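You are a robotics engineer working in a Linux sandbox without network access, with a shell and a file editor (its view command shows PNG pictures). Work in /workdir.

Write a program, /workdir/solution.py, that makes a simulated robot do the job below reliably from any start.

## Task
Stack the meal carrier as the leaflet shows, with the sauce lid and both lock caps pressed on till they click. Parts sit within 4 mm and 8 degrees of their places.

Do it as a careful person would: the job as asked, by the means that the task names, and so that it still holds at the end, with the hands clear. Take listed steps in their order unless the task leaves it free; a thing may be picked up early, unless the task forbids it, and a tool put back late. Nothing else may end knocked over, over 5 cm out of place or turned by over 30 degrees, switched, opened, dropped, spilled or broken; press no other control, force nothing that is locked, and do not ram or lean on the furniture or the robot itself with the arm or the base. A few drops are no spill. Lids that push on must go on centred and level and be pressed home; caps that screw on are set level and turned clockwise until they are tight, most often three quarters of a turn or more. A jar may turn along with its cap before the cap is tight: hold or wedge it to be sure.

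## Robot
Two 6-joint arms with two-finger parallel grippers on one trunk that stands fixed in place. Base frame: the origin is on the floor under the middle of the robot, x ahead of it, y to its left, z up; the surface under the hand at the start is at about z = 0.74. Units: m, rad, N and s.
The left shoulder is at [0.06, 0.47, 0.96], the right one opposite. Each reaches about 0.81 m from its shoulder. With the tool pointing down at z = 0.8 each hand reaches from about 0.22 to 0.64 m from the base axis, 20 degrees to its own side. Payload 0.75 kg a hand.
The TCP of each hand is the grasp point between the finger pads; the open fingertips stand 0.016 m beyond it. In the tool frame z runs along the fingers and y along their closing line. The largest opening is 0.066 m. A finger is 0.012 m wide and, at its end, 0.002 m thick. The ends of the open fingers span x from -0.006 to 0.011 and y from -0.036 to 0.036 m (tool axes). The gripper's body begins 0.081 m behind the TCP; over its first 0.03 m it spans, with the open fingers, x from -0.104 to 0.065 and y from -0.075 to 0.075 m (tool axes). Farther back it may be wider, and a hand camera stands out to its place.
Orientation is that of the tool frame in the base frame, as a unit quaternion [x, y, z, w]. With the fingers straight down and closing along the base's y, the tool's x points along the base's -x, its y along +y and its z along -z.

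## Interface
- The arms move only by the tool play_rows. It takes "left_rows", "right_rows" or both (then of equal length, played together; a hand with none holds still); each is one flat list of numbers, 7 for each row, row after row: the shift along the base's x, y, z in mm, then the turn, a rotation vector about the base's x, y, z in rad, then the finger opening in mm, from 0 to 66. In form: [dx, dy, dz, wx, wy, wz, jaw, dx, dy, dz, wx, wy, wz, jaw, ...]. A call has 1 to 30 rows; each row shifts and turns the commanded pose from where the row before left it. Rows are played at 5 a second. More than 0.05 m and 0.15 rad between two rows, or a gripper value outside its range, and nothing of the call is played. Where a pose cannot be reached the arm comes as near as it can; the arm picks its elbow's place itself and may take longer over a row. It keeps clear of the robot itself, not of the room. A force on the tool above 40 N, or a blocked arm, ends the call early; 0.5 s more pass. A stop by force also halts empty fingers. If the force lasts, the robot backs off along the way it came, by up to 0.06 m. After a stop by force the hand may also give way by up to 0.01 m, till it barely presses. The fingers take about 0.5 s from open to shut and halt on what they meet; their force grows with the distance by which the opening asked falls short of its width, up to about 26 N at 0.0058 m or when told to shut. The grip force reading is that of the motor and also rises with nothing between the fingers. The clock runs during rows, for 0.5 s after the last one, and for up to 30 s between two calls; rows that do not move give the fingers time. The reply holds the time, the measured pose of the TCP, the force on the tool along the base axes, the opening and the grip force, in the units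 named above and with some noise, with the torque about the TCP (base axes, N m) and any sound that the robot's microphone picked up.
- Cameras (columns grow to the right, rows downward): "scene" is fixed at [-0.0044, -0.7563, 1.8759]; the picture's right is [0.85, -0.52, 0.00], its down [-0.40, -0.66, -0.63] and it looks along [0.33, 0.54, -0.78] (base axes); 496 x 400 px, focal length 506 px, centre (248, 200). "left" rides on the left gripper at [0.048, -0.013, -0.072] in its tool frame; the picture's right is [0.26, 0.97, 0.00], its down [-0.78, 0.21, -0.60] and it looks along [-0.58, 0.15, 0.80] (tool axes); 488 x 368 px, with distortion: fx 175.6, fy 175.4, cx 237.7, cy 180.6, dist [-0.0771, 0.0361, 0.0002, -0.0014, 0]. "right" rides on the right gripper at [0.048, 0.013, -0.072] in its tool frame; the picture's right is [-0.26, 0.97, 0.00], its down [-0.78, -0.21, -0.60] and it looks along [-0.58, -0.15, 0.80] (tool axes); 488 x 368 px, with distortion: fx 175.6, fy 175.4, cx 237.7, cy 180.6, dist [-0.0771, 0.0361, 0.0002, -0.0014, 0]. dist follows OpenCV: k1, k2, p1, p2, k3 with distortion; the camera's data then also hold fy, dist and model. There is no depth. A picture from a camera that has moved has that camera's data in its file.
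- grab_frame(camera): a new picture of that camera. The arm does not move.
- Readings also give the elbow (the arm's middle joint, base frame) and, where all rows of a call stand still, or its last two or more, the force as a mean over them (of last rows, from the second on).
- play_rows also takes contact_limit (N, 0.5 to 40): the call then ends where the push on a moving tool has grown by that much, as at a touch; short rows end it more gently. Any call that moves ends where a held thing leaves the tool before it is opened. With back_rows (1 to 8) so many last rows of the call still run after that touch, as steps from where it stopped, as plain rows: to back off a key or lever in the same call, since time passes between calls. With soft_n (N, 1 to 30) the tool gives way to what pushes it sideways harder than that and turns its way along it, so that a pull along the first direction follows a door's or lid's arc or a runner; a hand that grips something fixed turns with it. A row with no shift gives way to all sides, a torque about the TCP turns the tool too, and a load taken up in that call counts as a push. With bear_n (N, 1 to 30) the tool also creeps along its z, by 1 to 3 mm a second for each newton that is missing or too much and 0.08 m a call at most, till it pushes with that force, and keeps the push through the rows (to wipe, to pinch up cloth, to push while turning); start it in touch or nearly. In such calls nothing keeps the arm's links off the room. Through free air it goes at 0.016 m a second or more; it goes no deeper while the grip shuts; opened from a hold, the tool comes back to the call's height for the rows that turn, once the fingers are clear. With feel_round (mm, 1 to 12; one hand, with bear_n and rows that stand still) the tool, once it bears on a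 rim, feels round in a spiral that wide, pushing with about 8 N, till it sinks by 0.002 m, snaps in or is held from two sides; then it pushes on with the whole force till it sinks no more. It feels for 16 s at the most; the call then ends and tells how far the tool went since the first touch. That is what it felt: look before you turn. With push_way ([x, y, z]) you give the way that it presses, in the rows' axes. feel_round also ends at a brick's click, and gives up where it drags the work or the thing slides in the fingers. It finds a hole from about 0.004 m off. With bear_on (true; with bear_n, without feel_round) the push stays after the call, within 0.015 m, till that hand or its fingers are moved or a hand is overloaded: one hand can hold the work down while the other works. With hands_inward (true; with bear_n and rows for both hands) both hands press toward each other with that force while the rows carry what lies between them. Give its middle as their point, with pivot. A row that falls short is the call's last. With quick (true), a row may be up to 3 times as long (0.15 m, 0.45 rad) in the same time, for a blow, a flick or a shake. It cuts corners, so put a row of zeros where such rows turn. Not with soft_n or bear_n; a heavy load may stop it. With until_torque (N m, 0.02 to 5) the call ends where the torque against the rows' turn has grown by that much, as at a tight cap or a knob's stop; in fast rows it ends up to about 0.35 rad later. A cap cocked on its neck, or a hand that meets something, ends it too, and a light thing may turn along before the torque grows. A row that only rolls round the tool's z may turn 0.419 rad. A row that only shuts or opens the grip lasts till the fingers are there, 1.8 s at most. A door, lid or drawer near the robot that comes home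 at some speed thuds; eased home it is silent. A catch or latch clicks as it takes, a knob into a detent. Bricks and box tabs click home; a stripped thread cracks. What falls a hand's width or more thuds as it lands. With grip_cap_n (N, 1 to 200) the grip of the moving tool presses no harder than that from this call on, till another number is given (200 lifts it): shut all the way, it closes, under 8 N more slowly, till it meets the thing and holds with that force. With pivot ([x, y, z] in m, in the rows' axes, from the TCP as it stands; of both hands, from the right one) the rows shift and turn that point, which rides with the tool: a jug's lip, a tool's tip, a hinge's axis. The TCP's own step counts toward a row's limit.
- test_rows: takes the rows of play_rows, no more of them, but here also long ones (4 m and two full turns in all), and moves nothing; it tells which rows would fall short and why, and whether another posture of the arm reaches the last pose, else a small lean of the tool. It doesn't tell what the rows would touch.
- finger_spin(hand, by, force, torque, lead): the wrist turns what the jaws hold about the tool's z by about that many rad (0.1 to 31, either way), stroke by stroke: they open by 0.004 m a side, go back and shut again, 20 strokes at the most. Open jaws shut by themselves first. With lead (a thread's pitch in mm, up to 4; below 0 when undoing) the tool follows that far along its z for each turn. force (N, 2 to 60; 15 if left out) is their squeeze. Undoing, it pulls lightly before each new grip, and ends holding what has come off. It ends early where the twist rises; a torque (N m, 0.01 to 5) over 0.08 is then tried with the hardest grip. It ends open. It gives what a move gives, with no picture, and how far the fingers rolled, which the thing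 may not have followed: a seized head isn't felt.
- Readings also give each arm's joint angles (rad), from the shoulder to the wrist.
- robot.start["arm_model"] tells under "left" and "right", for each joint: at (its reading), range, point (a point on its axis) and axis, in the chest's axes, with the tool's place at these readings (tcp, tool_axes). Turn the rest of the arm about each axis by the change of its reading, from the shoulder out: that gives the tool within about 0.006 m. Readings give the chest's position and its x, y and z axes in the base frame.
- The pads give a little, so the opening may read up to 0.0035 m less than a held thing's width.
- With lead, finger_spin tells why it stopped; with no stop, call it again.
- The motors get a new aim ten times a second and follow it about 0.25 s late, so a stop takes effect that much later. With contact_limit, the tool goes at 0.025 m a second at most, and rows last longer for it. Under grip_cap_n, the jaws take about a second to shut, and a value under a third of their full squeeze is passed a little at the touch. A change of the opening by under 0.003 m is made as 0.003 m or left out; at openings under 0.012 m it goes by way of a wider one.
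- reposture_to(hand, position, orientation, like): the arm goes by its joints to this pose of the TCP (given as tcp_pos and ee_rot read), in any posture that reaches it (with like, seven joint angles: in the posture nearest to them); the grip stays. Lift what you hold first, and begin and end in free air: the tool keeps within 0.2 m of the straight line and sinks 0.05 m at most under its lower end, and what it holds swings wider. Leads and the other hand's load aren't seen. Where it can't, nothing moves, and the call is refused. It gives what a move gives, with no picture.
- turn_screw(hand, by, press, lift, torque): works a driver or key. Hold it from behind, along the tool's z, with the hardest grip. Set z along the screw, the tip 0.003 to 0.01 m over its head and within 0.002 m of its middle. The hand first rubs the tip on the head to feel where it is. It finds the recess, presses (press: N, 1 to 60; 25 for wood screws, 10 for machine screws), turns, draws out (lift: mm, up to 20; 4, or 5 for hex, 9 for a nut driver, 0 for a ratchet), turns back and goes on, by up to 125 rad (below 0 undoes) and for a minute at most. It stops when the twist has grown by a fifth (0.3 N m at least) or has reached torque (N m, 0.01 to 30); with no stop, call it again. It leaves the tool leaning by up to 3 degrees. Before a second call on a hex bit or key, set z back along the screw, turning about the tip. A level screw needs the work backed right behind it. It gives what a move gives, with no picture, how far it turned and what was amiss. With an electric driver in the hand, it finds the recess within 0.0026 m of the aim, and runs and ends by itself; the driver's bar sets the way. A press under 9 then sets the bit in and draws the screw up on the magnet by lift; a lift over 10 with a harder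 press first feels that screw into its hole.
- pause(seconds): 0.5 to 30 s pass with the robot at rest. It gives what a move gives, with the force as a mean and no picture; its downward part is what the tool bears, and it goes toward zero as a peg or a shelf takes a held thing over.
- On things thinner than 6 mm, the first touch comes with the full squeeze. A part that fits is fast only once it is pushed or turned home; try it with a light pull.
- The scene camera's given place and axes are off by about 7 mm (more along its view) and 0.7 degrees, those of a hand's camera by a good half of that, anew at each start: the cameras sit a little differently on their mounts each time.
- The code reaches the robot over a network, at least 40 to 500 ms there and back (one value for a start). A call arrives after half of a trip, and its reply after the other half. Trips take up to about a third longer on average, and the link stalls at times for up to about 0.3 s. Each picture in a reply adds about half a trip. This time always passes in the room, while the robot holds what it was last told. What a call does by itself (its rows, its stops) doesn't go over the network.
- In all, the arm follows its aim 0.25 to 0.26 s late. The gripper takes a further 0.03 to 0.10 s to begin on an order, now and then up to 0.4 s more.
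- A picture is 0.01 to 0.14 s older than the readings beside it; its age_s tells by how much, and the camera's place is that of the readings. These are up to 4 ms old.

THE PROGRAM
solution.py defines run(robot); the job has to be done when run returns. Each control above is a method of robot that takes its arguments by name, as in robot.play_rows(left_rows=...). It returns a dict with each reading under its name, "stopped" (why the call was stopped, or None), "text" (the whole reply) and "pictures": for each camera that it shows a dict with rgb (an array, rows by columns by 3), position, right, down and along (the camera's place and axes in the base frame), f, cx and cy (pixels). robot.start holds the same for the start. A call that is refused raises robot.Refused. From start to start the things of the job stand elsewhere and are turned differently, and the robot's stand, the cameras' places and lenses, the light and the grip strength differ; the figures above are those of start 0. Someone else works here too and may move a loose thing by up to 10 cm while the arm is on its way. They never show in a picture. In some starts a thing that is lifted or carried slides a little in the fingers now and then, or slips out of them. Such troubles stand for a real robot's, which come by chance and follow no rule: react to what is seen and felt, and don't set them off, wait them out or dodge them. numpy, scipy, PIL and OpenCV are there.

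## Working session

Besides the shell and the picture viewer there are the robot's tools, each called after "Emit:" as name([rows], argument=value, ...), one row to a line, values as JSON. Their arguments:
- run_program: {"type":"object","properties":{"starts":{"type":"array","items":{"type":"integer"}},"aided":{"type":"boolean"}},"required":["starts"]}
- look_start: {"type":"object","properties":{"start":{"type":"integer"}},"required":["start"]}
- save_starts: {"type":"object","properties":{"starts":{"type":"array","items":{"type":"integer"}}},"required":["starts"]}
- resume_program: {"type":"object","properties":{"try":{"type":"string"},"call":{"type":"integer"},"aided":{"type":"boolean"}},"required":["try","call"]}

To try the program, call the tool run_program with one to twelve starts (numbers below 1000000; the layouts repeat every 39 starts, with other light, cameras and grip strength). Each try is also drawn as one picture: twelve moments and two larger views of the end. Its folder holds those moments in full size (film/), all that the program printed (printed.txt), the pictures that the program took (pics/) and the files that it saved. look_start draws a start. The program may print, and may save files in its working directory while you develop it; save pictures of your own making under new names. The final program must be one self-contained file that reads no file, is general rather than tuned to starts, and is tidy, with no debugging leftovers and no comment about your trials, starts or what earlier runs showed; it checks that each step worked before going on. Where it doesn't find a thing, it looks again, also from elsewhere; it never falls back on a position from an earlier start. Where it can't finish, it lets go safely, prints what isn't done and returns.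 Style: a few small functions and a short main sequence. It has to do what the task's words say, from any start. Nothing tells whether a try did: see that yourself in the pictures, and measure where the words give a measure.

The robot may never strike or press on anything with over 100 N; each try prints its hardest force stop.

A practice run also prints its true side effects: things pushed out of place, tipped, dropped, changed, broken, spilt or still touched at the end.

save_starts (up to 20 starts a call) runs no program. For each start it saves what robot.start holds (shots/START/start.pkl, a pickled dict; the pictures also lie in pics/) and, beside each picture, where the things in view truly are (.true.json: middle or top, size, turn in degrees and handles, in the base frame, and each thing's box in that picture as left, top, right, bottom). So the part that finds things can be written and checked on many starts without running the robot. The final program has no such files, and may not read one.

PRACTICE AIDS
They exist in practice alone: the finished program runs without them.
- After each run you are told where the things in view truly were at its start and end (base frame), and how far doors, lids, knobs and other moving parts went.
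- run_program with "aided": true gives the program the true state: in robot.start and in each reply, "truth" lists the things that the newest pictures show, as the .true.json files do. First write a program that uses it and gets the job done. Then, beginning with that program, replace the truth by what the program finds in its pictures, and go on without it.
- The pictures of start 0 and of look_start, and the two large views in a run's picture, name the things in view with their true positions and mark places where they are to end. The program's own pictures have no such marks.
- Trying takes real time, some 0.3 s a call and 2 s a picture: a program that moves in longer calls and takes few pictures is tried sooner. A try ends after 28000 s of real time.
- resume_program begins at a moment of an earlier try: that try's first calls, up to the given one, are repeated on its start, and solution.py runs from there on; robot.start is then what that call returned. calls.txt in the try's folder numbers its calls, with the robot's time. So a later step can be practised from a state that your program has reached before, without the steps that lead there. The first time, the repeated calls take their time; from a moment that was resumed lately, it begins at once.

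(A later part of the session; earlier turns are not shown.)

```bash
cd /workdir; ls . src dev; wc -l src/* dev/*.py; cat src/1_geometry.py src/2_shapes.py
```

```text
.:
dev
pics
runs
shots
solution.py
src
start0
tab.py
tab2.py
tab3.py
v
view.py

dev:
arm1.py
arm2.py
base.py
c1.py
c2.py
c3.py
c4.py
c5.py
d1.py
d2.py
d3.py
d4.py
d5.py
d6.py
e1.py
e2.py
e3.py
e4.py
f1.py
f2.py
f3.py
fake.py
lib.py
notes.py
p1.py
p10.py
p2.py
p3.py
p4.py
p5.py
p6.py
p7.py
p8.py
p9.py
s1.py
s2.py
vis0.py

src:
1_geometry.py
2_shapes.py
3_vision.py
4_arm.py
5_world.py
   144 src/1_geometry.py
   141 src/2_shapes.py
   286 src/3_vision.py
    78 src/4_arm.py
   132 src/5_world.py
    65 dev/arm1.py
   117 dev/arm2.py
    88 dev/base.py
    18 dev/c1.py
    39 dev/c2.py
    15 dev/c3.py
    34 dev/c4.py
    18 dev/c5.py
    46 dev/d1.py
    24 dev/d2.py
    34 dev/d3.py
    33 dev/d4.py
    18 dev/d5.py
    21 dev/d6.py
    17 dev/e1.py
    18 dev/e2.py
    14 dev/e3.py
    22 dev/e4.py
    17 dev/f1.py
    10 dev/f2.py
    18 dev/f3.py
    24 dev/fake.py
    23 dev/lib.py
     7 dev/notes.py
    21 dev/p1.py
    15 dev/p10.py
    16 dev/p2.py
    12 dev/p3.py
    15 dev/p4.py
    11 dev/p5.py
    11 dev/p6.py
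    13 dev/p7.py
    18 dev/p8.py
     8 dev/p9.py
    13 dev/s1.py
    22 dev/s2.py
    61 dev/vis0.py
  1757 total
"""Stack the meal carrier as its leaflet shows.

The parts are found by laying their known outlines over the pictures of the two hand cameras.
One Kalman filter holds the places of the parts together with the arms' own errors, so every
picture also calibrates the arm that took it. Poses are 4 x 4 matrices, in metres.
"""
from collections import namedtuple

import cv2
import numpy as np
from scipy.linalg import block_diag
from scipy.spatial import ConvexHull, cKDTree
from scipy.spatial.transform import Rotation

MM = 0.001
DEG = np.pi / 180
TABLE = 0.74
DICE = np.random.default_rng(0)


# ---------------------------------------------------------------- poses

def pose(position=(0, 0, 0), turn=(0, 0, 0)):
    """Poses from positions and rotation vectors; both may be arrays."""
    position, turn = np.broadcast_arrays(np.asarray(position, float), np.asarray(turn, float))
    T = np.zeros(turn.shape[:-1] + (4, 4))
    T[..., :3, :3] = Rotation.from_rotvec(turn.reshape(-1, 3).copy()).as_matrix().reshape(turn.shape + (3,))
    T[..., :3, 3], T[..., 3, 3] = position, 1
    return T


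def about(axis, angle):
    """Turns about one axis (0, 1 or 2)."""
    i, j = (axis + 1) % 3, (axis + 2) % 3
    T = np.zeros(np.shape(angle) + (4, 4))
    T[..., axis, axis] = T[..., 3, 3] = 1
    T[..., i, i] = T[..., j, j] = np.cos(angle)
    T[..., j, i], T[..., i, j] = np.sin(angle), -np.sin(angle)
    return T


def shift(x=0.0, y=0.0, z=0.0):
    T = np.zeros(np.broadcast(x, y, z).shape + (4, 4)) + np.eye(4)
    T[..., 0, 3], T[..., 1, 3], T[..., 2, 3] = x, y, z
    return T


def twist(step):
    """The pose for a small step: three angles, then three lengths."""
    return pose(step[..., 3:], step[..., :3])


def turn_of(T):
    return Rotation.from_matrix(T[..., :3, :3]).as_rotvec()


def yaw_of(T):
    return np.arctan2(T[..., 1, 0] - T[..., 0, 1], T[..., 0, 0] + T[..., 1, 1])


def tilt_of(T):
    return np.arccos(np.clip(T[..., 2, 2], -1, 1))


def carry(T, points):
    return points @ np.swapaxes(T[..., :3, :3], -1, -2) + T[..., None, :3, 3]


def adjoint(T):
    """Takes steps in the frame T to steps in the frame that T is given in."""
    R = T[:3, :3]
    return np.block([[R, 0 * R], [np.cross(T[:3, 3], R.T).T, R]])


def size(vectors):
    return np.sqrt((vectors * vectors).sum(-1))


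def unit(vectors):
    return vectors / (size(vectors)[..., None] + 1e-12)


def spread(low, high, step):
    return np.linspace(low, high, int(abs(high - low) / step) + 2)


def rim(radius, z, step):
    angle = spread(0, 2 * np.pi, step / max(radius, step))[:-1]
    return np.c_[radius * np.cos(angle), radius * np.sin(angle), z + 0 * angle]


inv = np.linalg.inv


# ---------------------------------------------------------------- solids

class Tube:
    """A tube, or with no bore a cylinder, along the z axis of `at`. Lengths are in mm."""

    def __init__(self, radius, bore, low, high, at=np.eye(4), step=4):
        self.radius, self.bore, self.low, self.high = np.array([radius, bore, low, high]) * MM
        self.back = inv(at)
        rings = [(r, z) for r in {radius, bore} - {0} for z in spread(low, high, step)]
        rings += [(r, z) for r in spread(bore, radius, step)[:-1] for z in (low, high)]
        self.skin = carry(at, np.vstack([rim(r, z, step) for r, z in rings]) * MM)

    def hides(self, points, eye, margin=0.4 * MM):
        """Which of the points this solid, shrunk by the margin, hides from the eye."""
        start = carry(self.back, points)
        ray = carry(self.back, eye[None]) - start + 1e-9
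        flat = (ray[:, :2] ** 2).sum(1)
        middle = -(start[:, :2] * ray[:, :2]).sum(1) / flat
        miss = ((start[:, :2] + middle[:, None] * ray[:, :2]) ** 2).sum(1)
        outer, inner = (np.sqrt(np.maximum(r * r - miss, 0) / flat)
                        for r in (self.radius - margin, self.bore and self.bore + margin))
        low, high = ((z - start[:, 2]) / ray[:, 2] for z in (self.low + margin, self.high - margin))
        enter = np.maximum(np.minimum(low, high), np.maximum(middle - outer, 0))
        leave = np.minimum(np.maximum(low, high), np.minimum(middle + outer, 1))
        return (enter < leave) & ((enter < middle - inner) | (leave > middle + inner))


class Block:
    """The convex solid round some corners, given in mm."""

    def __init__(self, corners, step=4):
        hull = ConvexHull(np.array(corners) * MM)
        self.planes = np.unique(hull.equations.round(9), axis=0)
        skin = []
        for a, b, c in hull.points[hull.simplices]:
            n = int(max(size(a - b), size(b - c), size(c - a)) / (step * MM)) + 1
            i, j = np.tril_indices(n + 1)
            skin.append(a + np.outer(i / n, b - a) + np.outer(j / n, c - b))
        skin = np.vstack(skin)
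        self.skin = skin[np.unique((skin / (step * MM)).round(), axis=0, return_index=True)[1]]

    def hides(self, points, eye, margin=0.4 * MM):
        height = points @ self.planes[:, :3].T + self.planes[:, 3] + margin
        climb = (eye - points) @ self.planes[:, :3].T + 1e-12
        cross = -height / climb
        return np.where(climb < 0, cross, 0).max(1).clip(0) < np.where(climb > 0, cross, 1).min(1).clip(None, 1)


def corners(xs, ys, zs):
    return [(x, y, z) for x in xs for y in ys for z in zs]


# ---------------------------------------------------------------- the parts' shapes

class Shape:
    """Solids, edges to look for and spots of known colour, in mm from the middle of the foot."""

    def __init__(self, turns=0):
        self.turns = turns    # in how many turns about z it looks the same; 0 if it is round
        self.solids, self.edges, self.spots = [], np.zeros((0, 9)), np.zeros((0, 4))
        self.skin = np.zeros((0, 3))
        self.tags = []

    def solid(self, *solids):
        self.solids += solids
        self.skin = np.vstack([self.skin] + [solid.skin for solid in solids])
        return self

    def near(self, points, eye):
        """Whether any line from these points to the eye comes near the shape."""
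        low, high = self.skin[::7].min(0), self.skin[::7].max(0)
        off = size(np.cross((low + high) / 2 - eye, unit(points - eye)))
        return (off < size(high - low) / 2 + 0.005).any()

    def edge(self, points, tangents, step, weight, radius=0):
        """Rows of point, tangent, spacing, weight and, on a cylinder's axis, the way to its outline."""
        rows = np.c_[points * MM, tangents, np.tile([step * MM, weight, radius * MM], (len(points), 1))]
        self.edges = np.vstack([self.edges, rows])
        return self

    def circle(self, radius, z, weight=1.0, x=0):
        step = np.sqrt(radius) * 0.7
        points = rim(radius, z, step)
        self.tags += [('circle', radius, z, x)] * len(points)
        return self.edge(points + [x, 0, 0], np.cross([0, 0, 1], points) / radius, step, weight)

    def line(self, *path, weight=1.0, radius=0):
        for a, b in zip(np.array(path, float), np.array(path[1:], float)):
            n = int(np.sqrt(size(b - a)) * 1.5)
            points = a + np.outer(np.arange(0.5, n) / n, b - a)
            for side in {radius, -radius}:
                self.tags += [('line', tuple(a), tuple(b), radius)] * n
                self.edge(points, np.tile(unit(b - a), (n, 1)), size(b - a) / n, weight, side)
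        return self

    def tube(self, radius, bore, low, high, x=0, weight=1.0):
        self.solid(Tube(radius, bore, low, high, shift(x * MM)))
        return self.line((x, 0, low), (x, 0, high), weight=weight, radius=radius) if weight else self

    def paint(self, colour, points):
        rows = np.c_[np.array(points) * MM, np.full(len(points), list(COLOURS).index(colour))]
        self.spots = np.vstack([self.spots, rows])
        return self


def pot_shape(colour=None):
    pot = Shape(2 if colour else 0).tube(57.4, 55.2, 0, 54.8).tube(55.2, 0, 0, 3, weight=0)
    pot.circle(57.4, 54.8).circle(55.2, 54.8).circle(57.4, 0).circle(55.2, 3, 0.3)
    if colour:
        pot.paint(colour, np.vstack([rim(57.6, 15, 20), rim(57.6, 30, 20)]))
        for x in (-71, 71):
            pot.tube(12.5, 5, 38.5, 50.4, x).circle(12.5, 50.4, x=x).circle(7, 50.4, x=x).circle(12.5, 38.5, x=x)
    if colour == "blue":
        pot.solid(*(Block(corners((-5, 5), (47.5 * s, 55 * s), (3, 44))) for s in (-1, 1)))
    if colour == "yellow":
        pot.tube(25.4, 22, 3, 9.4, weight=0).circle(25.4, 9.4, 0.5)
    return pot


def lid_shape():
    lid = Shape().tube(58.6, 51.4, 14, 16, weight=0).tube(53, 50.5, 0, 14, weight=0).tube(51, 0, 0, 2, weight=0)
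    lid.circle(58.6, 15.8).circle(51.4, 16).circle(49.4, 2, 0.5)
    return lid.tube(8.6, 0, 2, 15.6).circle(8.4, 15.5).circle(8.6, 2).paint("black", rim(5, 15.6, 5))


def frame_shape():
    frame = Shape(2).tube(61, 0, 0, 5, weight=0).solid(Block(corners((-83, 83), (-12, 12), (0, 5))))
    frame.circle(61, 4.8).circle(61, 0, 0.5)
    for s in (-1, 1):
        frame.tube(3.9, 0, 5, 197, 71 * s).circle(3, 198, x=71 * s)
        frame.line((60 * s, 12, 4.8), (83.3 * s, 12, 4.8), (83.3 * s, -12, 4.8), (60 * s, -12, 4.8))
    return frame


def handle_shape():
    handle = Shape(2).solid(Block(corners((-62, 62), (-11.2, 11.2), (0, 7))),
                            Tube(8.8, 0, -37, 37, shift(z=0.0352) @ about(1, 90 * DEG)))
    handle.line((-35, 0, 35.2), (35, 0, 35.2), radius=8.8).paint("wood", corners(range(-30, 31, 6), [0], [44]))
    for s in (-1, 1):
        handle.solid(Block(corners((35 * s, 38 * s), (-8, 8), (7, 40))))
        handle.tube(12, 5, 0, 8, 71 * s, 0).circle(12, 8, x=71 * s).circle(6.6, 8, x=71 * s).circle(12, 0, x=71 * s)
        handle.line((-62, 11.3 * s, 7), (62, 11.3 * s, 7)).line((-62, 11.2 * s, 0), (62, 11.2 * s, 0))
    return handle


def puck_shape(radius, height, colour):
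    puck = Shape().tube(radius, 0, 0, height).circle(radius, height).circle(radius, 0)
    return puck.paint(colour, np.vstack([rim(radius * 0.3, height, 5), rim(radius * 0.65, height, 5)]))


def cap_shape():
    cap = Shape().tube(9.7, 0, 0, 19).tube(7.6, 0, 19, 21, weight=0)
    cap.circle(9.7, 19, 0.7).circle(7.6, 21, 0.5).circle(9.7, 0)
    return cap.paint("black", np.vstack([rim(4, 21, 6), rim(9.8, 10, 8), rim(4, 0, 6)]))


def divider_shape(shape=None, y=0, z=0):
    divider = (shape or Shape(2)).solid(Block(corners((-53.5, 53.5), (y - 1.6, y + 1.6), (z, z + 34))))
    for face in (y - 1.6, y + 1.6):
        divider.line(*[(x, face, z + h) for x, h in ((-53.5, 0), (-53.5, 34), (53.5, 34), (53.5, 0), (-53.5, 0))])
    return divider


def board_shape():
    board = Shape(1).solid(Block(corners((-75, 75), (-80, 80), (0, 9))))
    board.solid(*(Block(corners((x - 7, x + 7), (y - 3, y + 3), (9, 23))) for x in (-40, 40) for y in (45, 55)))
    for z, weight in ((0, 0.5), (9, 1)):
        board.line((-75, -80, z), (75, -80, z), (75, 80, z), (-75, 80, z), (-75, -80, z), weight=weight)
    return board


def leaflet_shape():
    face = [(-210, -96, 2), (210, -96, 2), (210, 53, 265), (-210, 53, 265)]
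    leaflet = Shape(1).solid(Block(face + corners((-210, 210), (-92,), (0,)) + corners((-210, 210), (57,), (263,)), 8))
    leaflet.solid(Block(corners((-210, 210), (-90, 96), (0,)) + corners((-210, 210), (54,), (250,)), 10))
    marks = [(x, -97 + 149 * t, 2 + 263 * t) for x in range(-190, 191, 38) for t in (0.05, 0.95)]
    return leaflet.line(*face, face[0]).paint("white", marks)


# Mean and spread of brightness, red and blue, as logarithms against the table's colour.
COLOURS = {"black": ((-0.7, -0.04, 0.14), (0.3, 0.08, 0.09)),
           "blue": ((-0.4, -0.3, 0.48), (0.6, 0.17, 0.2)),
           "yellow": ((-0.1, 0.1, -0.8), (0.5, 0.15, 0.3)),
           "red": ((-0.5, 0.65, 0), (0.6, 0.25, 0.15)),
           "green": ((-0.2, -0.58, -0.3), (0.5, 0.17, 0.15)),
           "wood": ((-0.25, 0.24, -0.13), (0.35, 0.09, 0.1)),
           "white": ((0.42, -0.09, 0.16), (0.22, 0.07, 0.08))}

FINGER = [corners((0, 8), (0, 2), (16,)) + corners((19,), (3, 23), (-38,)) + corners((-25, 19), (5, 25), (-56,)),
          corners((19, 27), (4, 25), (-43, -54)) + corners((19,), (4, 25), (-37, -58)),
          corners((-19, 19), (5, 25), (-56, -76))]
```

```bash
cd /workdir; cat src/3_vision.py
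```

```text
# ---------------------------------------------------------------- what is known of the places

class Belief:
    """The joint covariance of all that is estimated; each body owns a slot in it."""

    def __init__(self):
        self.cov, self.bodies = np.zeros((0, 0)), []

    def enrol(self, body, sigma):
        self.bodies.append(body)
        self.cov = block_diag(self.cov, np.diag(np.square(sigma)))
        return slice(len(self.cov) - len(sigma), len(self.cov))

    def fade(self, slot, keep, cov):
        """Keep only a share of what ties this slot to the others, and add fresh doubt."""
        self.cov[slot] *= keep
        self.cov[:, slot] *= keep
        self.cov[slot, slot] += cov

    def learn(self, jacobian, prior, step, posterior):
        """Take in that some quantity was measured to lie `step` from where it was expected."""
        gain = self.cov @ jacobian.T @ inv(prior)
        self.cov -= gain @ (prior - posterior) @ gain.T
        self.cov = (self.cov + self.cov.T) / 2
        for body in self.bodies:
            body.correct(gain[body.slot] @ step)


def doubt(tilt, yaw, side, height):
    """Standard deviations of a pose, from degrees and mm."""
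    return np.array([tilt * DEG, tilt * DEG, yaw * DEG, side * MM, side * MM, height * MM])


class Body:
    """Something rigid whose pose is estimated relative to its parent (None: the table)."""

    def __init__(self, belief, local, sigma, parent=None):
        self.belief, self.local, self.parent = belief, local, parent
        self.slot = belief.enrol(self, sigma)

    def pose(self):
        return self.parent.pose() @ self.local if self.parent else self.local

    def jacobian(self):
        J = self.parent.jacobian() if self.parent else np.zeros((6, len(self.belief.cov)))
        J[:, self.slot] = adjoint(self.pose())
        return J

    def correct(self, step):
        self.local = self.local @ twist(step)

    def reset(self, T, sigma, parent=None, frame=np.eye(4)):
        """Start afresh at the pose T, with doubts that hold in a frame of the body."""
        self.parent, self.local = parent, inv(parent.pose()) @ T if parent else T
        self.loosen(sigma, frame, keep=0)

    def loosen(self, sigma, frame=np.eye(4), keep=1):
        root = adjoint(frame) * sigma
        self.belief.fade(self.slot, keep, root @ root.T)


# ---------------------------------------------------------------- pictures

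def blur(image, sigma):
    return cv2.GaussianBlur(image, (0, 0), sigma)


def sample(image, pixels):
    flat = pixels.reshape(-1, pixels.shape[-2], 2).astype(np.float32)
    values = cv2.remap(image, flat, None, cv2.INTER_LINEAR, borderMode=cv2.BORDER_CONSTANT)
    return values.reshape(pixels.shape[:-1] + image.shape[2:])


def edge_field(image):
    """For each pixel, how clear an edge it is and which way it faces (as a doubled angle)."""
    dx, dy = (cv2.Sobel(image, -1, *order, scale=1 / 8) for order in ((1, 0), (0, 1)))
    xx, xy, yy = (cv2.transform(a * b, np.ones((1, 3))) for a, b in ((dx, dx), (dx, dy), (dy, dy)))
    return np.dstack([xx - yy, 2 * xy]) / (blur(xx + yy, 1.5) + 2)[..., None]


def doubled(normals):
    x, y = normals[..., 0], normals[..., 1]
    return np.stack([x * x - y * y, 2 * x * y], -1)


Match = namedtuple("Match", "step cov quality weight")


class View:
    """One picture of a hand camera, and the means to hold shapes against it."""

    def __init__(self, arm, picture):
        self.arm, self.q, self.width = arm, arm.q, arm.width
        self.focal = np.array([picture["f"], picture["fy"]])
        self.centre = np.array([picture["cx"], picture["cy"]]) - 0.5
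        self.lens = np.array(picture["dist"])
        self.rgb = picture["rgb"].astype(np.float32) / 255
        self.image = blur(100 * np.sqrt(self.rgb + 0.02), 0.5)
        self.place()

    def place(self):
        """Work out where the camera was, what its fingers leave free, and the colours."""
        self.pose = self.arm.camera_at(self.q)
        self.free = self.free_pixels()
        field = edge_field(self.image) * self.free[..., None]
        self.fields = {sigma: blur(field, sigma) * sigma / 2 for sigma in (1.5, 3)}
        table = self.pixels(carry(inv(self.pose), TABLE_POINTS))
        logs = np.log(self.rgb + 0.04)
        seen = sample(self.free, table) > 0.99
        logs = logs - np.median(sample(logs, table)[seen] if seen.sum() > 20 else logs[self.free > 0], axis=0)
        self.tones = tones = cv2.transform(logs, np.array([[0.3, 0.5, 0.2], [1, -1, 0], [0, -1, 1]]))
        self.colours = [self.free * np.exp(-0.5 * cv2.transform(((tones - np.float32(mean)) / np.float32(width)) ** 2, np.ones((1, 3))))
                        for mean, width in COLOURS.values()]

    def free_pixels(self):
        rows, columns = self.rgb.shape[:2]
        grid = np.stack(np.meshgrid(np.arange(1.5, columns, 4), np.arange(1.5, rows, 4)), -1)
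        rays = cv2.undistortPoints((grid.reshape(-1, 1, 2) - self.centre) / self.focal, np.eye(3), self.lens)
        mount = self.arm.camera.local
        ends = carry(mount, np.c_[rays[:, 0], np.ones(len(rays))])
        hidden = sum(solid.hides(carry(inv(T), ends), (inv(T) @ mount)[:3, 3], -1.2 * MM)
                     for T in finger_poses(self.width) for solid in FINGER_SHAPE.solids)
        free = cv2.resize((hidden == 0).astype(np.float32).reshape(grid.shape[:2]), (columns, rows), interpolation=0)
        return cv2.erode(free, np.ones((5, 5)), borderValue=0)

    def pixels(self, points):
        """Project points given in the camera's frame; those behind it land outside the picture."""
        depth = np.maximum(points[..., 2], 1e-3)
        x, y = points[..., 0] / depth, points[..., 1] / depth
        square = np.minimum(x * x + y * y, 5)
        k1, k2, p1, p2 = self.lens[:4]
        gain = 1 + square * (k1 + k2 * square) + 2 * (p1 * y + p2 * x).clip(-0.1, 0.1)
        return np.stack([x * gain + p2 * square, y * gain + p1 * square], -1) * self.focal + self.centre

    def trace(self, edges, T):
        """Edge points of a shape at the pose T in the camera: places, pixels, normals, weights."""
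        points = carry(T, edges[:, :3])
        tangents = edges[:, 3:6] @ np.swapaxes(T[..., :3, :3], -1, -2)
        away = points - tangents * (points * tangents).sum(-1, keepdims=True)
        lean = (edges[:, 8] / size(away)).clip(-0.9, 0.9)[..., None]
        points = points + lean * (np.sqrt(1 - lean ** 2) * np.cross(tangents, away) - lean * away)
        pixels = self.pixels(points)
        along = self.pixels(points + tangents * 1e-4) - pixels
        weights = edges[:, 7] * np.minimum(size(along) * 1e4 * edges[:, 6] / 3, 1)
        return points, pixels, unit(along[..., ::-1] * [1, -1]), weights

    def score(self, edges, spots, T, sigma):
        """How well the picture bears out edges and colours at each of the poses T."""
        _, pixels, normals, weights = self.trace(edges, T)
        total = ((sample(self.fields[sigma], pixels) * doubled(normals)).sum(-1) * weights).sum(-1)
        return total + self.colour_match(spots, T).sum(-1) * SPOT_WEIGHT

    def colour_match(self, spots, T):
        if not len(spots):
            return np.zeros(T.shape[:-2] + (0,))
        return sample(self.colours[int(spots[0, 3])], self.pixels(carry(T, spots[:, :3])))

    def nearest_edges(self, pixels, normals, reach):
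        """For each pixel, how far along its normal the best edge lies, and how clear it is (0 to 1)."""
        steps = np.arange(-reach - 1, reach + 1.01, 0.5)
        across = pixels[:, None] + steps[:, None] * normals[:, None]
        along = normals[:, None, ::-1] * [1, -1]
        profiles = [sample(self.image, across + k * along) for k in (-1, 0, 1)]
        mean = sum(profiles) / 3
        slope = size(mean[:, 2:] - mean[:, :-2]) - 0.5 * size(profiles[2] - profiles[0])[:, 1:-1]
        before, here, after = slope[:, :-2], slope[:, 1:-1], slope[:, 2:]
        offsets = steps[2:-2] + 0.25 * (before - after) / np.minimum(before - 2 * here + after, -1e-6)
        clear = np.where((here >= before) & (here > after) & (here > 0), here ** 2 / (here ** 2 + 6), 0)
        best = np.arange(len(pixels)), (clear * np.exp(-(steps[2:-2] / reach) ** 2)).argmax(1)
        return offsets[best].clip(-reach, reach), clear[best]

    def align(self, edges, T, prior, step):
        """Pull the shape onto the picture's edges: the step from T, its covariance, each point's support."""
        for reach in (4, 2.5, 1.5, 1.5):
            here = T @ twist(step)
            _, pixels, normals, weights = self.trace(edges, here)
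            moved = self.trace(edges, here @ twist(np.eye(6) * 1e-5))[1]
            J = ((moved - pixels) * normals).sum(-1).T * 1e5
            offsets, clear = self.nearest_edges(pixels, normals, reach)
            change = np.zeros(6)
            for _ in range(3):
                support = clear / (1 + ((offsets - J @ change) / (0.3 + 0.35 * reach)) ** 2) ** 2
                weighted = J.T * weights * support / EDGE_VARIANCE
                posterior = inv(weighted @ J + inv(prior))
                change = posterior @ (weighted @ offsets - np.linalg.solve(prior, step))
            step = step + change
        return step, posterior, support * weights, weights

    def fit(self, edges, spots, T, prior):
        """The likeliest step from T within the prior, its covariance, and the share of edges borne out."""
        few = edges[::len(edges) // 100 + 1]
        steps = DICE.normal(size=(1500, 6))
        steps[0] = 0
        odds = (steps ** 2).sum(1)
        steps = steps @ np.linalg.cholesky(prior).T
        shifts = self.pixels(carry(T @ twist(steps[:40]), few[:, :3]))
        wander = np.median(size(shifts - shifts[0]))
        count = int(np.clip(12 * wander ** 2, 1, len(steps)))
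        scores = self.score(few, spots, T @ twist(steps[:count]), 3 if wander > 4 else 1.5)
        results = []
        for i in np.argsort(0.2 * odds[:count] - scores)[:int(np.clip(wander * 1.5, 1, 10))]:
            step, posterior, support, weights = self.align(edges, T, prior, steps[i])
            colour = self.colour_match(spots, T @ twist(step))
            merit = support.sum() + SPOT_WEIGHT * colour.sum() - 0.5 * step @ np.linalg.solve(prior, step)
            tint = min(1, (colour.sum() + 1) / (0.3 * len(colour) + 1))
            results.append((merit, step, posterior, tint * support.sum() / weights.sum(), weights.sum()))
        return Match(*max(results, key=lambda result: result[0])[1:])

    def covers(self, T):
        """Whether the place T lies in or near the picture."""
        return (abs(self.pixels((inv(self.pose) @ T)[:3, 3]) - self.centre) < self.centre + 60).all()

    def visible(self, shape, T, screens):
        """The edges and spots of a shape at T (in the world) that none of the screens (shape, pose) hides."""
        relative = inv(self.pose) @ T
        points = np.vstack([self.trace(shape.edges, relative)[0], carry(relative, shape.spots[:, :3])])
        shown = sample(self.free, self.pixels(points)) > 0.99
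        for screen, S in screens if shown.any() else ():
            back = inv(S) @ self.pose
            local = carry(back, points)
            if screen.near(local[shown], back[:3, 3]):
                for solid in screen.solids:
                    shown &= ~solid.hides(local, back[:3, 3])
        return shape.edges[shown[:len(shape.edges)]], shape.spots[shown[len(shape.edges):]]


SPOT_WEIGHT = 1.0
EDGE_VARIANCE = 0.7
TABLE_POINTS = np.array(corners(spread(0.22, 0.7, 0.02), spread(-0.55, 0.5, 0.02), [TABLE]))
FINGER_SHAPE = Shape().solid(*map(Block, FINGER))


def finger_poses(width):
    return [np.diag([1, side, 1, 1]) @ shift(y=width / 2) for side in (-1, 1)]


class Chart:
    """Maps, seen from straight above, of the edges and colours that some views show at a given height."""
    CELL = 2.5 * MM

    def __init__(self, views, low=(0.17, -0.85), high=(0.95, 0.65)):
        self.views, self.levels = views, {}
        self.grid = np.dstack(np.meshgrid(*(np.arange(a, b, self.CELL) for a, b in zip(low, high)), [0.0]))

    def level(self, z):
        z = round(z / 0.005) * 0.005
        if z not in self.levels:
            total, count = 0, 0.25
            for view in self.views:
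                points = carry(inv(view.pose), self.grid + [0, 0, z]).astype(np.float32)
                pixels = view.pixels(points).astype(np.float32)
                weight = cv2.erode(sample(view.free, pixels), None) * np.minimum(0.42 / size(points), 1) ** 4
                maps = [edge_field(sample(view.image, pixels))] + [sample(c, pixels) for c in view.colours]
                total, count = total + np.dstack(maps) * weight[..., None], count + weight
            self.levels[z] = [np.pad(blur(layer / count, 1.2), 100) for layer in np.moveaxis(total, 2, 0)]
        return self.levels[z]

    def scores(self, shape, T):
        """How well the shape fits, posed as T but shifted to each second cell."""
        edges = shape.edges[(abs(shape.edges[:, 5]) < 0.1) & (shape.edges[:, 8] == 0)]
        edges = edges[::len(edges) // 120 + 1]
        facing = -doubled(edges[:, 3:6] @ T[:3, :3].T) * edges[:, 7:8] / len(edges)
        terms = [(p, layer, w[layer]) for p, w in zip(carry(T, edges[:, :3]), facing) for layer in (0, 1)]
        terms += [(p, 2 + int(colour), 0.6 / len(shape.spots))
                  for p, colour in zip(carry(T, shape.spots[:, :3]), shape.spots[:, 3])]
        rows, columns = self.grid.shape[:2]
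        total = np.zeros(self.grid[::2, ::2].shape[:2], np.float32)
        for p, layer, weight in terms:
            x, y = (p[:2] / self.CELL).round().astype(int) + 100
            total += np.float32(weight) * self.level(p[2])[layer][y:y + rows:2, x:x + columns:2]
        return total

    def candidates(self, shape, allowed, count, height=TABLE):
        """The best upright poses of a shape on allowed cells."""
        step = max(0.007 / size(shape.edges[:, :2]).max(), 3 * DEG)
        yaws = spread(0, 2 * np.pi / shape.turns, step)[:-1] if shape.turns else [0]
        scores = np.array([self.scores(shape, shift(z=height) @ about(2, yaw)) for yaw in yaws])
        cells = self.grid[::2, ::2]
        best = scores.max(0) * allowed(cells)
        for _ in range(count):
            i, j = np.unravel_index(best.argmax(), best.shape)
            if best[i, j] > 0.08:
                yield shift(*cells[i, j, :2], height) @ about(2, yaws[scores[:, i, j].argmax()])
            best[size(cells - cells[i, j]) < 0.025] = 0
```

```bash
cd /workdir; cat src/4_arm.py src/5_world.py
```

```text
# ---------------------------------------------------------------- the arms

UPPER, FOREARM, HAND, CRANK = 0.30584, 0.3, 0.2, 0.1958
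ARM_DOUBT = np.r_[np.array([1, 0.6, 0.6, 3, 2.5, 3]) * DEG, np.full(3, 5 * MM)]
WOBBLE = np.array([0.12, 0.12, 0.12, 0.25, 0.25, 0.25]) * DEG


class Linkage:
    """An arm's kinematics, with estimated errors of its joints and of its shoulder's place."""

    def __init__(self, belief, side):
        self.belief, self.side, self.sign = belief, side, -1 if side == "left" else 1
        self.shoulder = np.array([0.06, -0.47 * self.sign, 0.96])
        self.error = np.zeros(15)    # lasting joint errors, shoulder, passing joint errors
        self.slot = belief.enrol(self, np.r_[ARM_DOUBT, WOBBLE])
        self.q = self.settled = np.zeros(6)
        mount = pose((0.0484, 0.0128 * self.sign, -0.0722)) @ about(2, (90 + 14.9 * self.sign) * DEG) @ about(0, -36.66 * DEG)
        self.camera = Body(belief, mount, doubt(0.4, 0.4, 3.5, 3.5), self)

    def links(self, q, true=True):
        """The frames of the six joints and of the tool, as they truly are or as the robot reads them."""
        q = (q + true * (self.error[:6] + self.error[9:])) * [self.sign, 1, 1, self.sign, 1, self.sign]
        waist = shift(*self.shoulder + true * self.error[6:9]) @ about(2, q[..., 0])
        upper = waist @ about(1, q[..., 1])
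        fore = upper @ shift(0.0595, 0, 0.3) @ about(1, q[..., 2])
        wrist = fore @ shift(z=FOREARM) @ about(2, q[..., 3])
        bend = wrist @ about(1, q[..., 4])
        roll = bend @ about(2, q[..., 5])
        return waist, upper, fore, wrist, bend, roll, roll @ shift(z=HAND)

    def pose(self):
        return self.links(self.q)[-1]

    def camera_at(self, q):
        return self.links(q)[-1] @ self.camera.local

    def joints(self, T):
        """The readings at which the tool truly has the poses T; not a number where out of reach."""
        w = T[..., :3, 3] - HAND * T[..., :3, 2] - self.shoulder - self.error[6:9]
        cos = (size(w) ** 2 - UPPER ** 2 - FOREARM ** 2) / (2 * UPPER * FOREARM)
        bend = np.arccos(np.where(abs(cos) < 1, cos, np.nan))
        waist = np.arctan2(w[..., 1], w[..., 0])
        lean = np.arctan2(size(w[..., :2]), w[..., 2]) - np.arctan2(FOREARM * np.sin(bend), UPPER + FOREARM * cos)
        M = about(1, -lean - bend) @ about(2, -waist) @ T
        q = np.stack([waist, lean - CRANK, bend + CRANK, np.arctan2(M[..., 1, 2], M[..., 0, 2]), tilt_of(M),
                      np.arctan2(M[..., 2, 1], -M[..., 2, 0])], -1)
        return q * [self.sign, 1, 1, self.sign, 1, self.sign] - self.error[:6] - self.error[9:]

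    def axes(self):
        """The step of the world that a unit turn of each joint stands for."""
        frames = self.links(self.q)
        return np.array([adjoint(T)[:, axis] * (self.sign if axis == 2 else 1)
                         for T, axis in zip(frames, (2, 1, 1, 2, 1, 2))]).T

    def jacobian(self):
        J, axes = np.zeros((6, len(self.belief.cov))), self.axes()
        J[:, self.slot] = np.hstack([axes, np.eye(6)[:, 3:], axes])
        return J

    def correct(self, step):
        self.error = self.error + step

    def settle(self):
        """Forget the passing errors, the more the farther the arm has gone."""
        keep = np.exp(-size(self.q - self.settled) / 0.6)
        self.settled = self.q
        self.error[9:] *= keep
        self.belief.fade(slice(self.slot.start + 9, self.slot.stop), keep, np.diag(WOBBLE ** 2) * (1 - keep ** 2))

    def read(self, reply):
        """Take the joint readings, refined by the finer reading of the tool's position."""
        self.q = np.delete(reply[self.side + "_joint angles"], 2)
        self.width = reply[self.side + "_grip_width"]
        tcp = self.links(self.q + np.vstack([np.zeros(6), np.eye(6) * 1e-5]), False)[-1][:, :3, 3]
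        J = (tcp[1:] - tcp[0]).T * 1e5
        self.q = self.q + J.T @ np.linalg.solve(J @ J.T + 0.01 * np.eye(3), reply[self.side + "_tcp_pos"] - tcp[0])


# ---------------------------------------------------------------- the things on the table

class Part(Body):
    def __init__(self, belief, name, shape, radius):
        super().__init__(belief, np.eye(4), np.zeros(6))
        self.name, self.shape, self.radius = name, shape, radius
        self.known = False

    def covers(self, points):
        """Which points lie over the part's outline."""
        local = carry(inv(self.pose()), points)[..., :2]
        if self.shape.turns == 1:
            return (abs(local) < abs(self.shape.skin[:, :2]).max(0)).all(-1)
        return size(local) < self.radius


class World:
    def __init__(self):
        self.belief = Belief()
        self.parts = []

    def add(self, name, shape, radius):
        self.parts.append(Part(self.belief, name, shape, radius * MM))
        return self.parts[-1]

    def screens(self, view, without=None):
        return [(part.shape, part.pose()) for part in self.parts if part.known and part is not without]

    def observe(self, view, part, screens, least=0.3):
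        """Match one part in the view and, if it fits, learn from it. None if too little of it is in sight."""
        view.pose, T = view.arm.camera.pose(), part.pose()
        if not view.covers(T):
            return None
        edges, spots = view.visible(part.shape, T, screens)
        relative = inv(view.pose) @ T
        if len(edges) < 12 or view.trace(edges, relative)[3].sum() < 10:
            return None
        H = adjoint(inv(T)) @ (part.jacobian() - view.arm.camera.jacobian())
        prior = H @ self.belief.cov @ H.T + np.diag(doubt(0.2, 0.2, 0.3, 0.3) ** 2)
        match = view.fit(edges, spots, relative, prior)
        if match.quality > least:
            self.belief.learn(H, prior, match.step, match.cov)
        return match

    def update(self, view, parts, least=0.35):
        """Match the parts in the view, the largest in the picture first."""
        view.arm.q = view.q
        view.arm.settle()
        view.place()
        screens = self.screens(view)
        parts = sorted((part for part in parts if part.known),
                       key=lambda part: -view.trace(view.visible(part.shape, part.pose(), [])[0], inv(view.pose) @ part.pose())[3].sum())
        matches = {part: self.observe(view, part, screens, least) for part in parts}
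        view.place()
        return matches

    def vacant(self, part, points):
        """Which of these places on the table no other part takes up."""
        taken = [other.covers(points) for other in self.parts
                 if other.known and other is not part and other.name != "board"]
        return ~np.any(taken + [np.zeros(points.shape[:-1], bool)], axis=0)

    def polish(self, shape, views, poses, sigma):
        """The best pose near the given ones, by random search over several views."""
        edges = shape.edges[::len(shape.edges) // 100 + 1]
        for scale, fineness in ((1, 3), (0.6, 1.5), (0.3, 1.5)):
            poses = poses[np.arange(240) % len(poses)] @ twist(DICE.normal(size=(240, 6)) * sigma * scale)
            scores = sum(view.score(edges, shape.spots, inv(view.pose) @ poses, fineness) for view in views)
            poses = poses[np.argsort(-scores)[:6]]
        return poses[0]

    def rate(self, part, views, T):
        """The share of the part's outline that the views bear out at the pose T."""
        screens = self.screens(None, part) + [(part.shape, T)]
        support, weight = 0, 12
        for view in views:
            edges, spots = view.visible(part.shape, T, screens)
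            if len(edges) > 10:
                match = view.fit(edges, spots, inv(view.pose) @ T, np.diag(doubt(0.3, 0.5, 0.6, 0.6) ** 2))
                support, weight = support + match.quality * match.weight, weight + match.weight
        return support / weight

    def search(self, part, chart, count=5):
        """The part's best pose on the chart, and its rating."""
        results = [(0, None)]
        for T in chart.candidates(part.shape, lambda cells: self.vacant(part, cells), count):
            views = [view for view in chart.views if view.covers(T)]
            turn = (0.003 / size(part.shape.edges[:, :2]).max()) / DEG
            poses = T @ about(2, spread(0, np.pi, 3 * DEG)) if part.name == "frame" else T[None]
            T = self.polish(part.shape, views, poses, doubt(0, turn, 2.5, 0))
            results.append((self.rate(part, views, T), T))
            DBG.append((part.name, results[-1]))
        return max(results, key=lambda result: result[0])

    def calibrate(self, views):
        """A first calibration of both arms, on whatever pots and lids each picture shows."""
        start = self.belief.cov.copy()
        marks = []
        for view in views:
            self.update(view, marks, 0.4)
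            chart = Chart([view])
            for shape in (LID, PLAIN_POT):
                mark = None
                for T in chart.candidates(shape, lambda cells: self.vacant(None, cells), 4):
                    if any(size(T[:2, 3] - other.pose()[:2, 3]) < 0.1 for other in marks) or size(T[:3, 3] - view.pose[:3, 3]) > 0.55:
                        continue
                    mark = mark or self.add("mark", shape, 60)
                    mark.reset(T, doubt(0.1, 0, 15, 0.2))
                    match = self.observe(view, mark, [(shape, T)], 0.5)
                    DBG.append(('mark', shape is LID, T[:2, 3], match and match[2:]))
                    if match and match.quality > 0.5:
                        mark.known = True
                        marks.append(mark)
                        mark = None
        self.replay(views, start, marks)
        self.parts = [part for part in self.parts if part.name != "mark"]
        return marks

    def replay(self, views, start, parts):
        """Go through the views again, starting from the present estimates but with the first doubts."""
        self.belief.cov[:] = 0
        self.belief.cov[:len(start), :len(start)] = start
        for part in parts:
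            part.loosen(doubt(0.1, 3 * bool(part.shape.turns), 5, 0.2))
        for view in views:
            self.update(view, parts)


DBG = []
LID, PLAIN_POT = lid_shape(), pot_shape()
```

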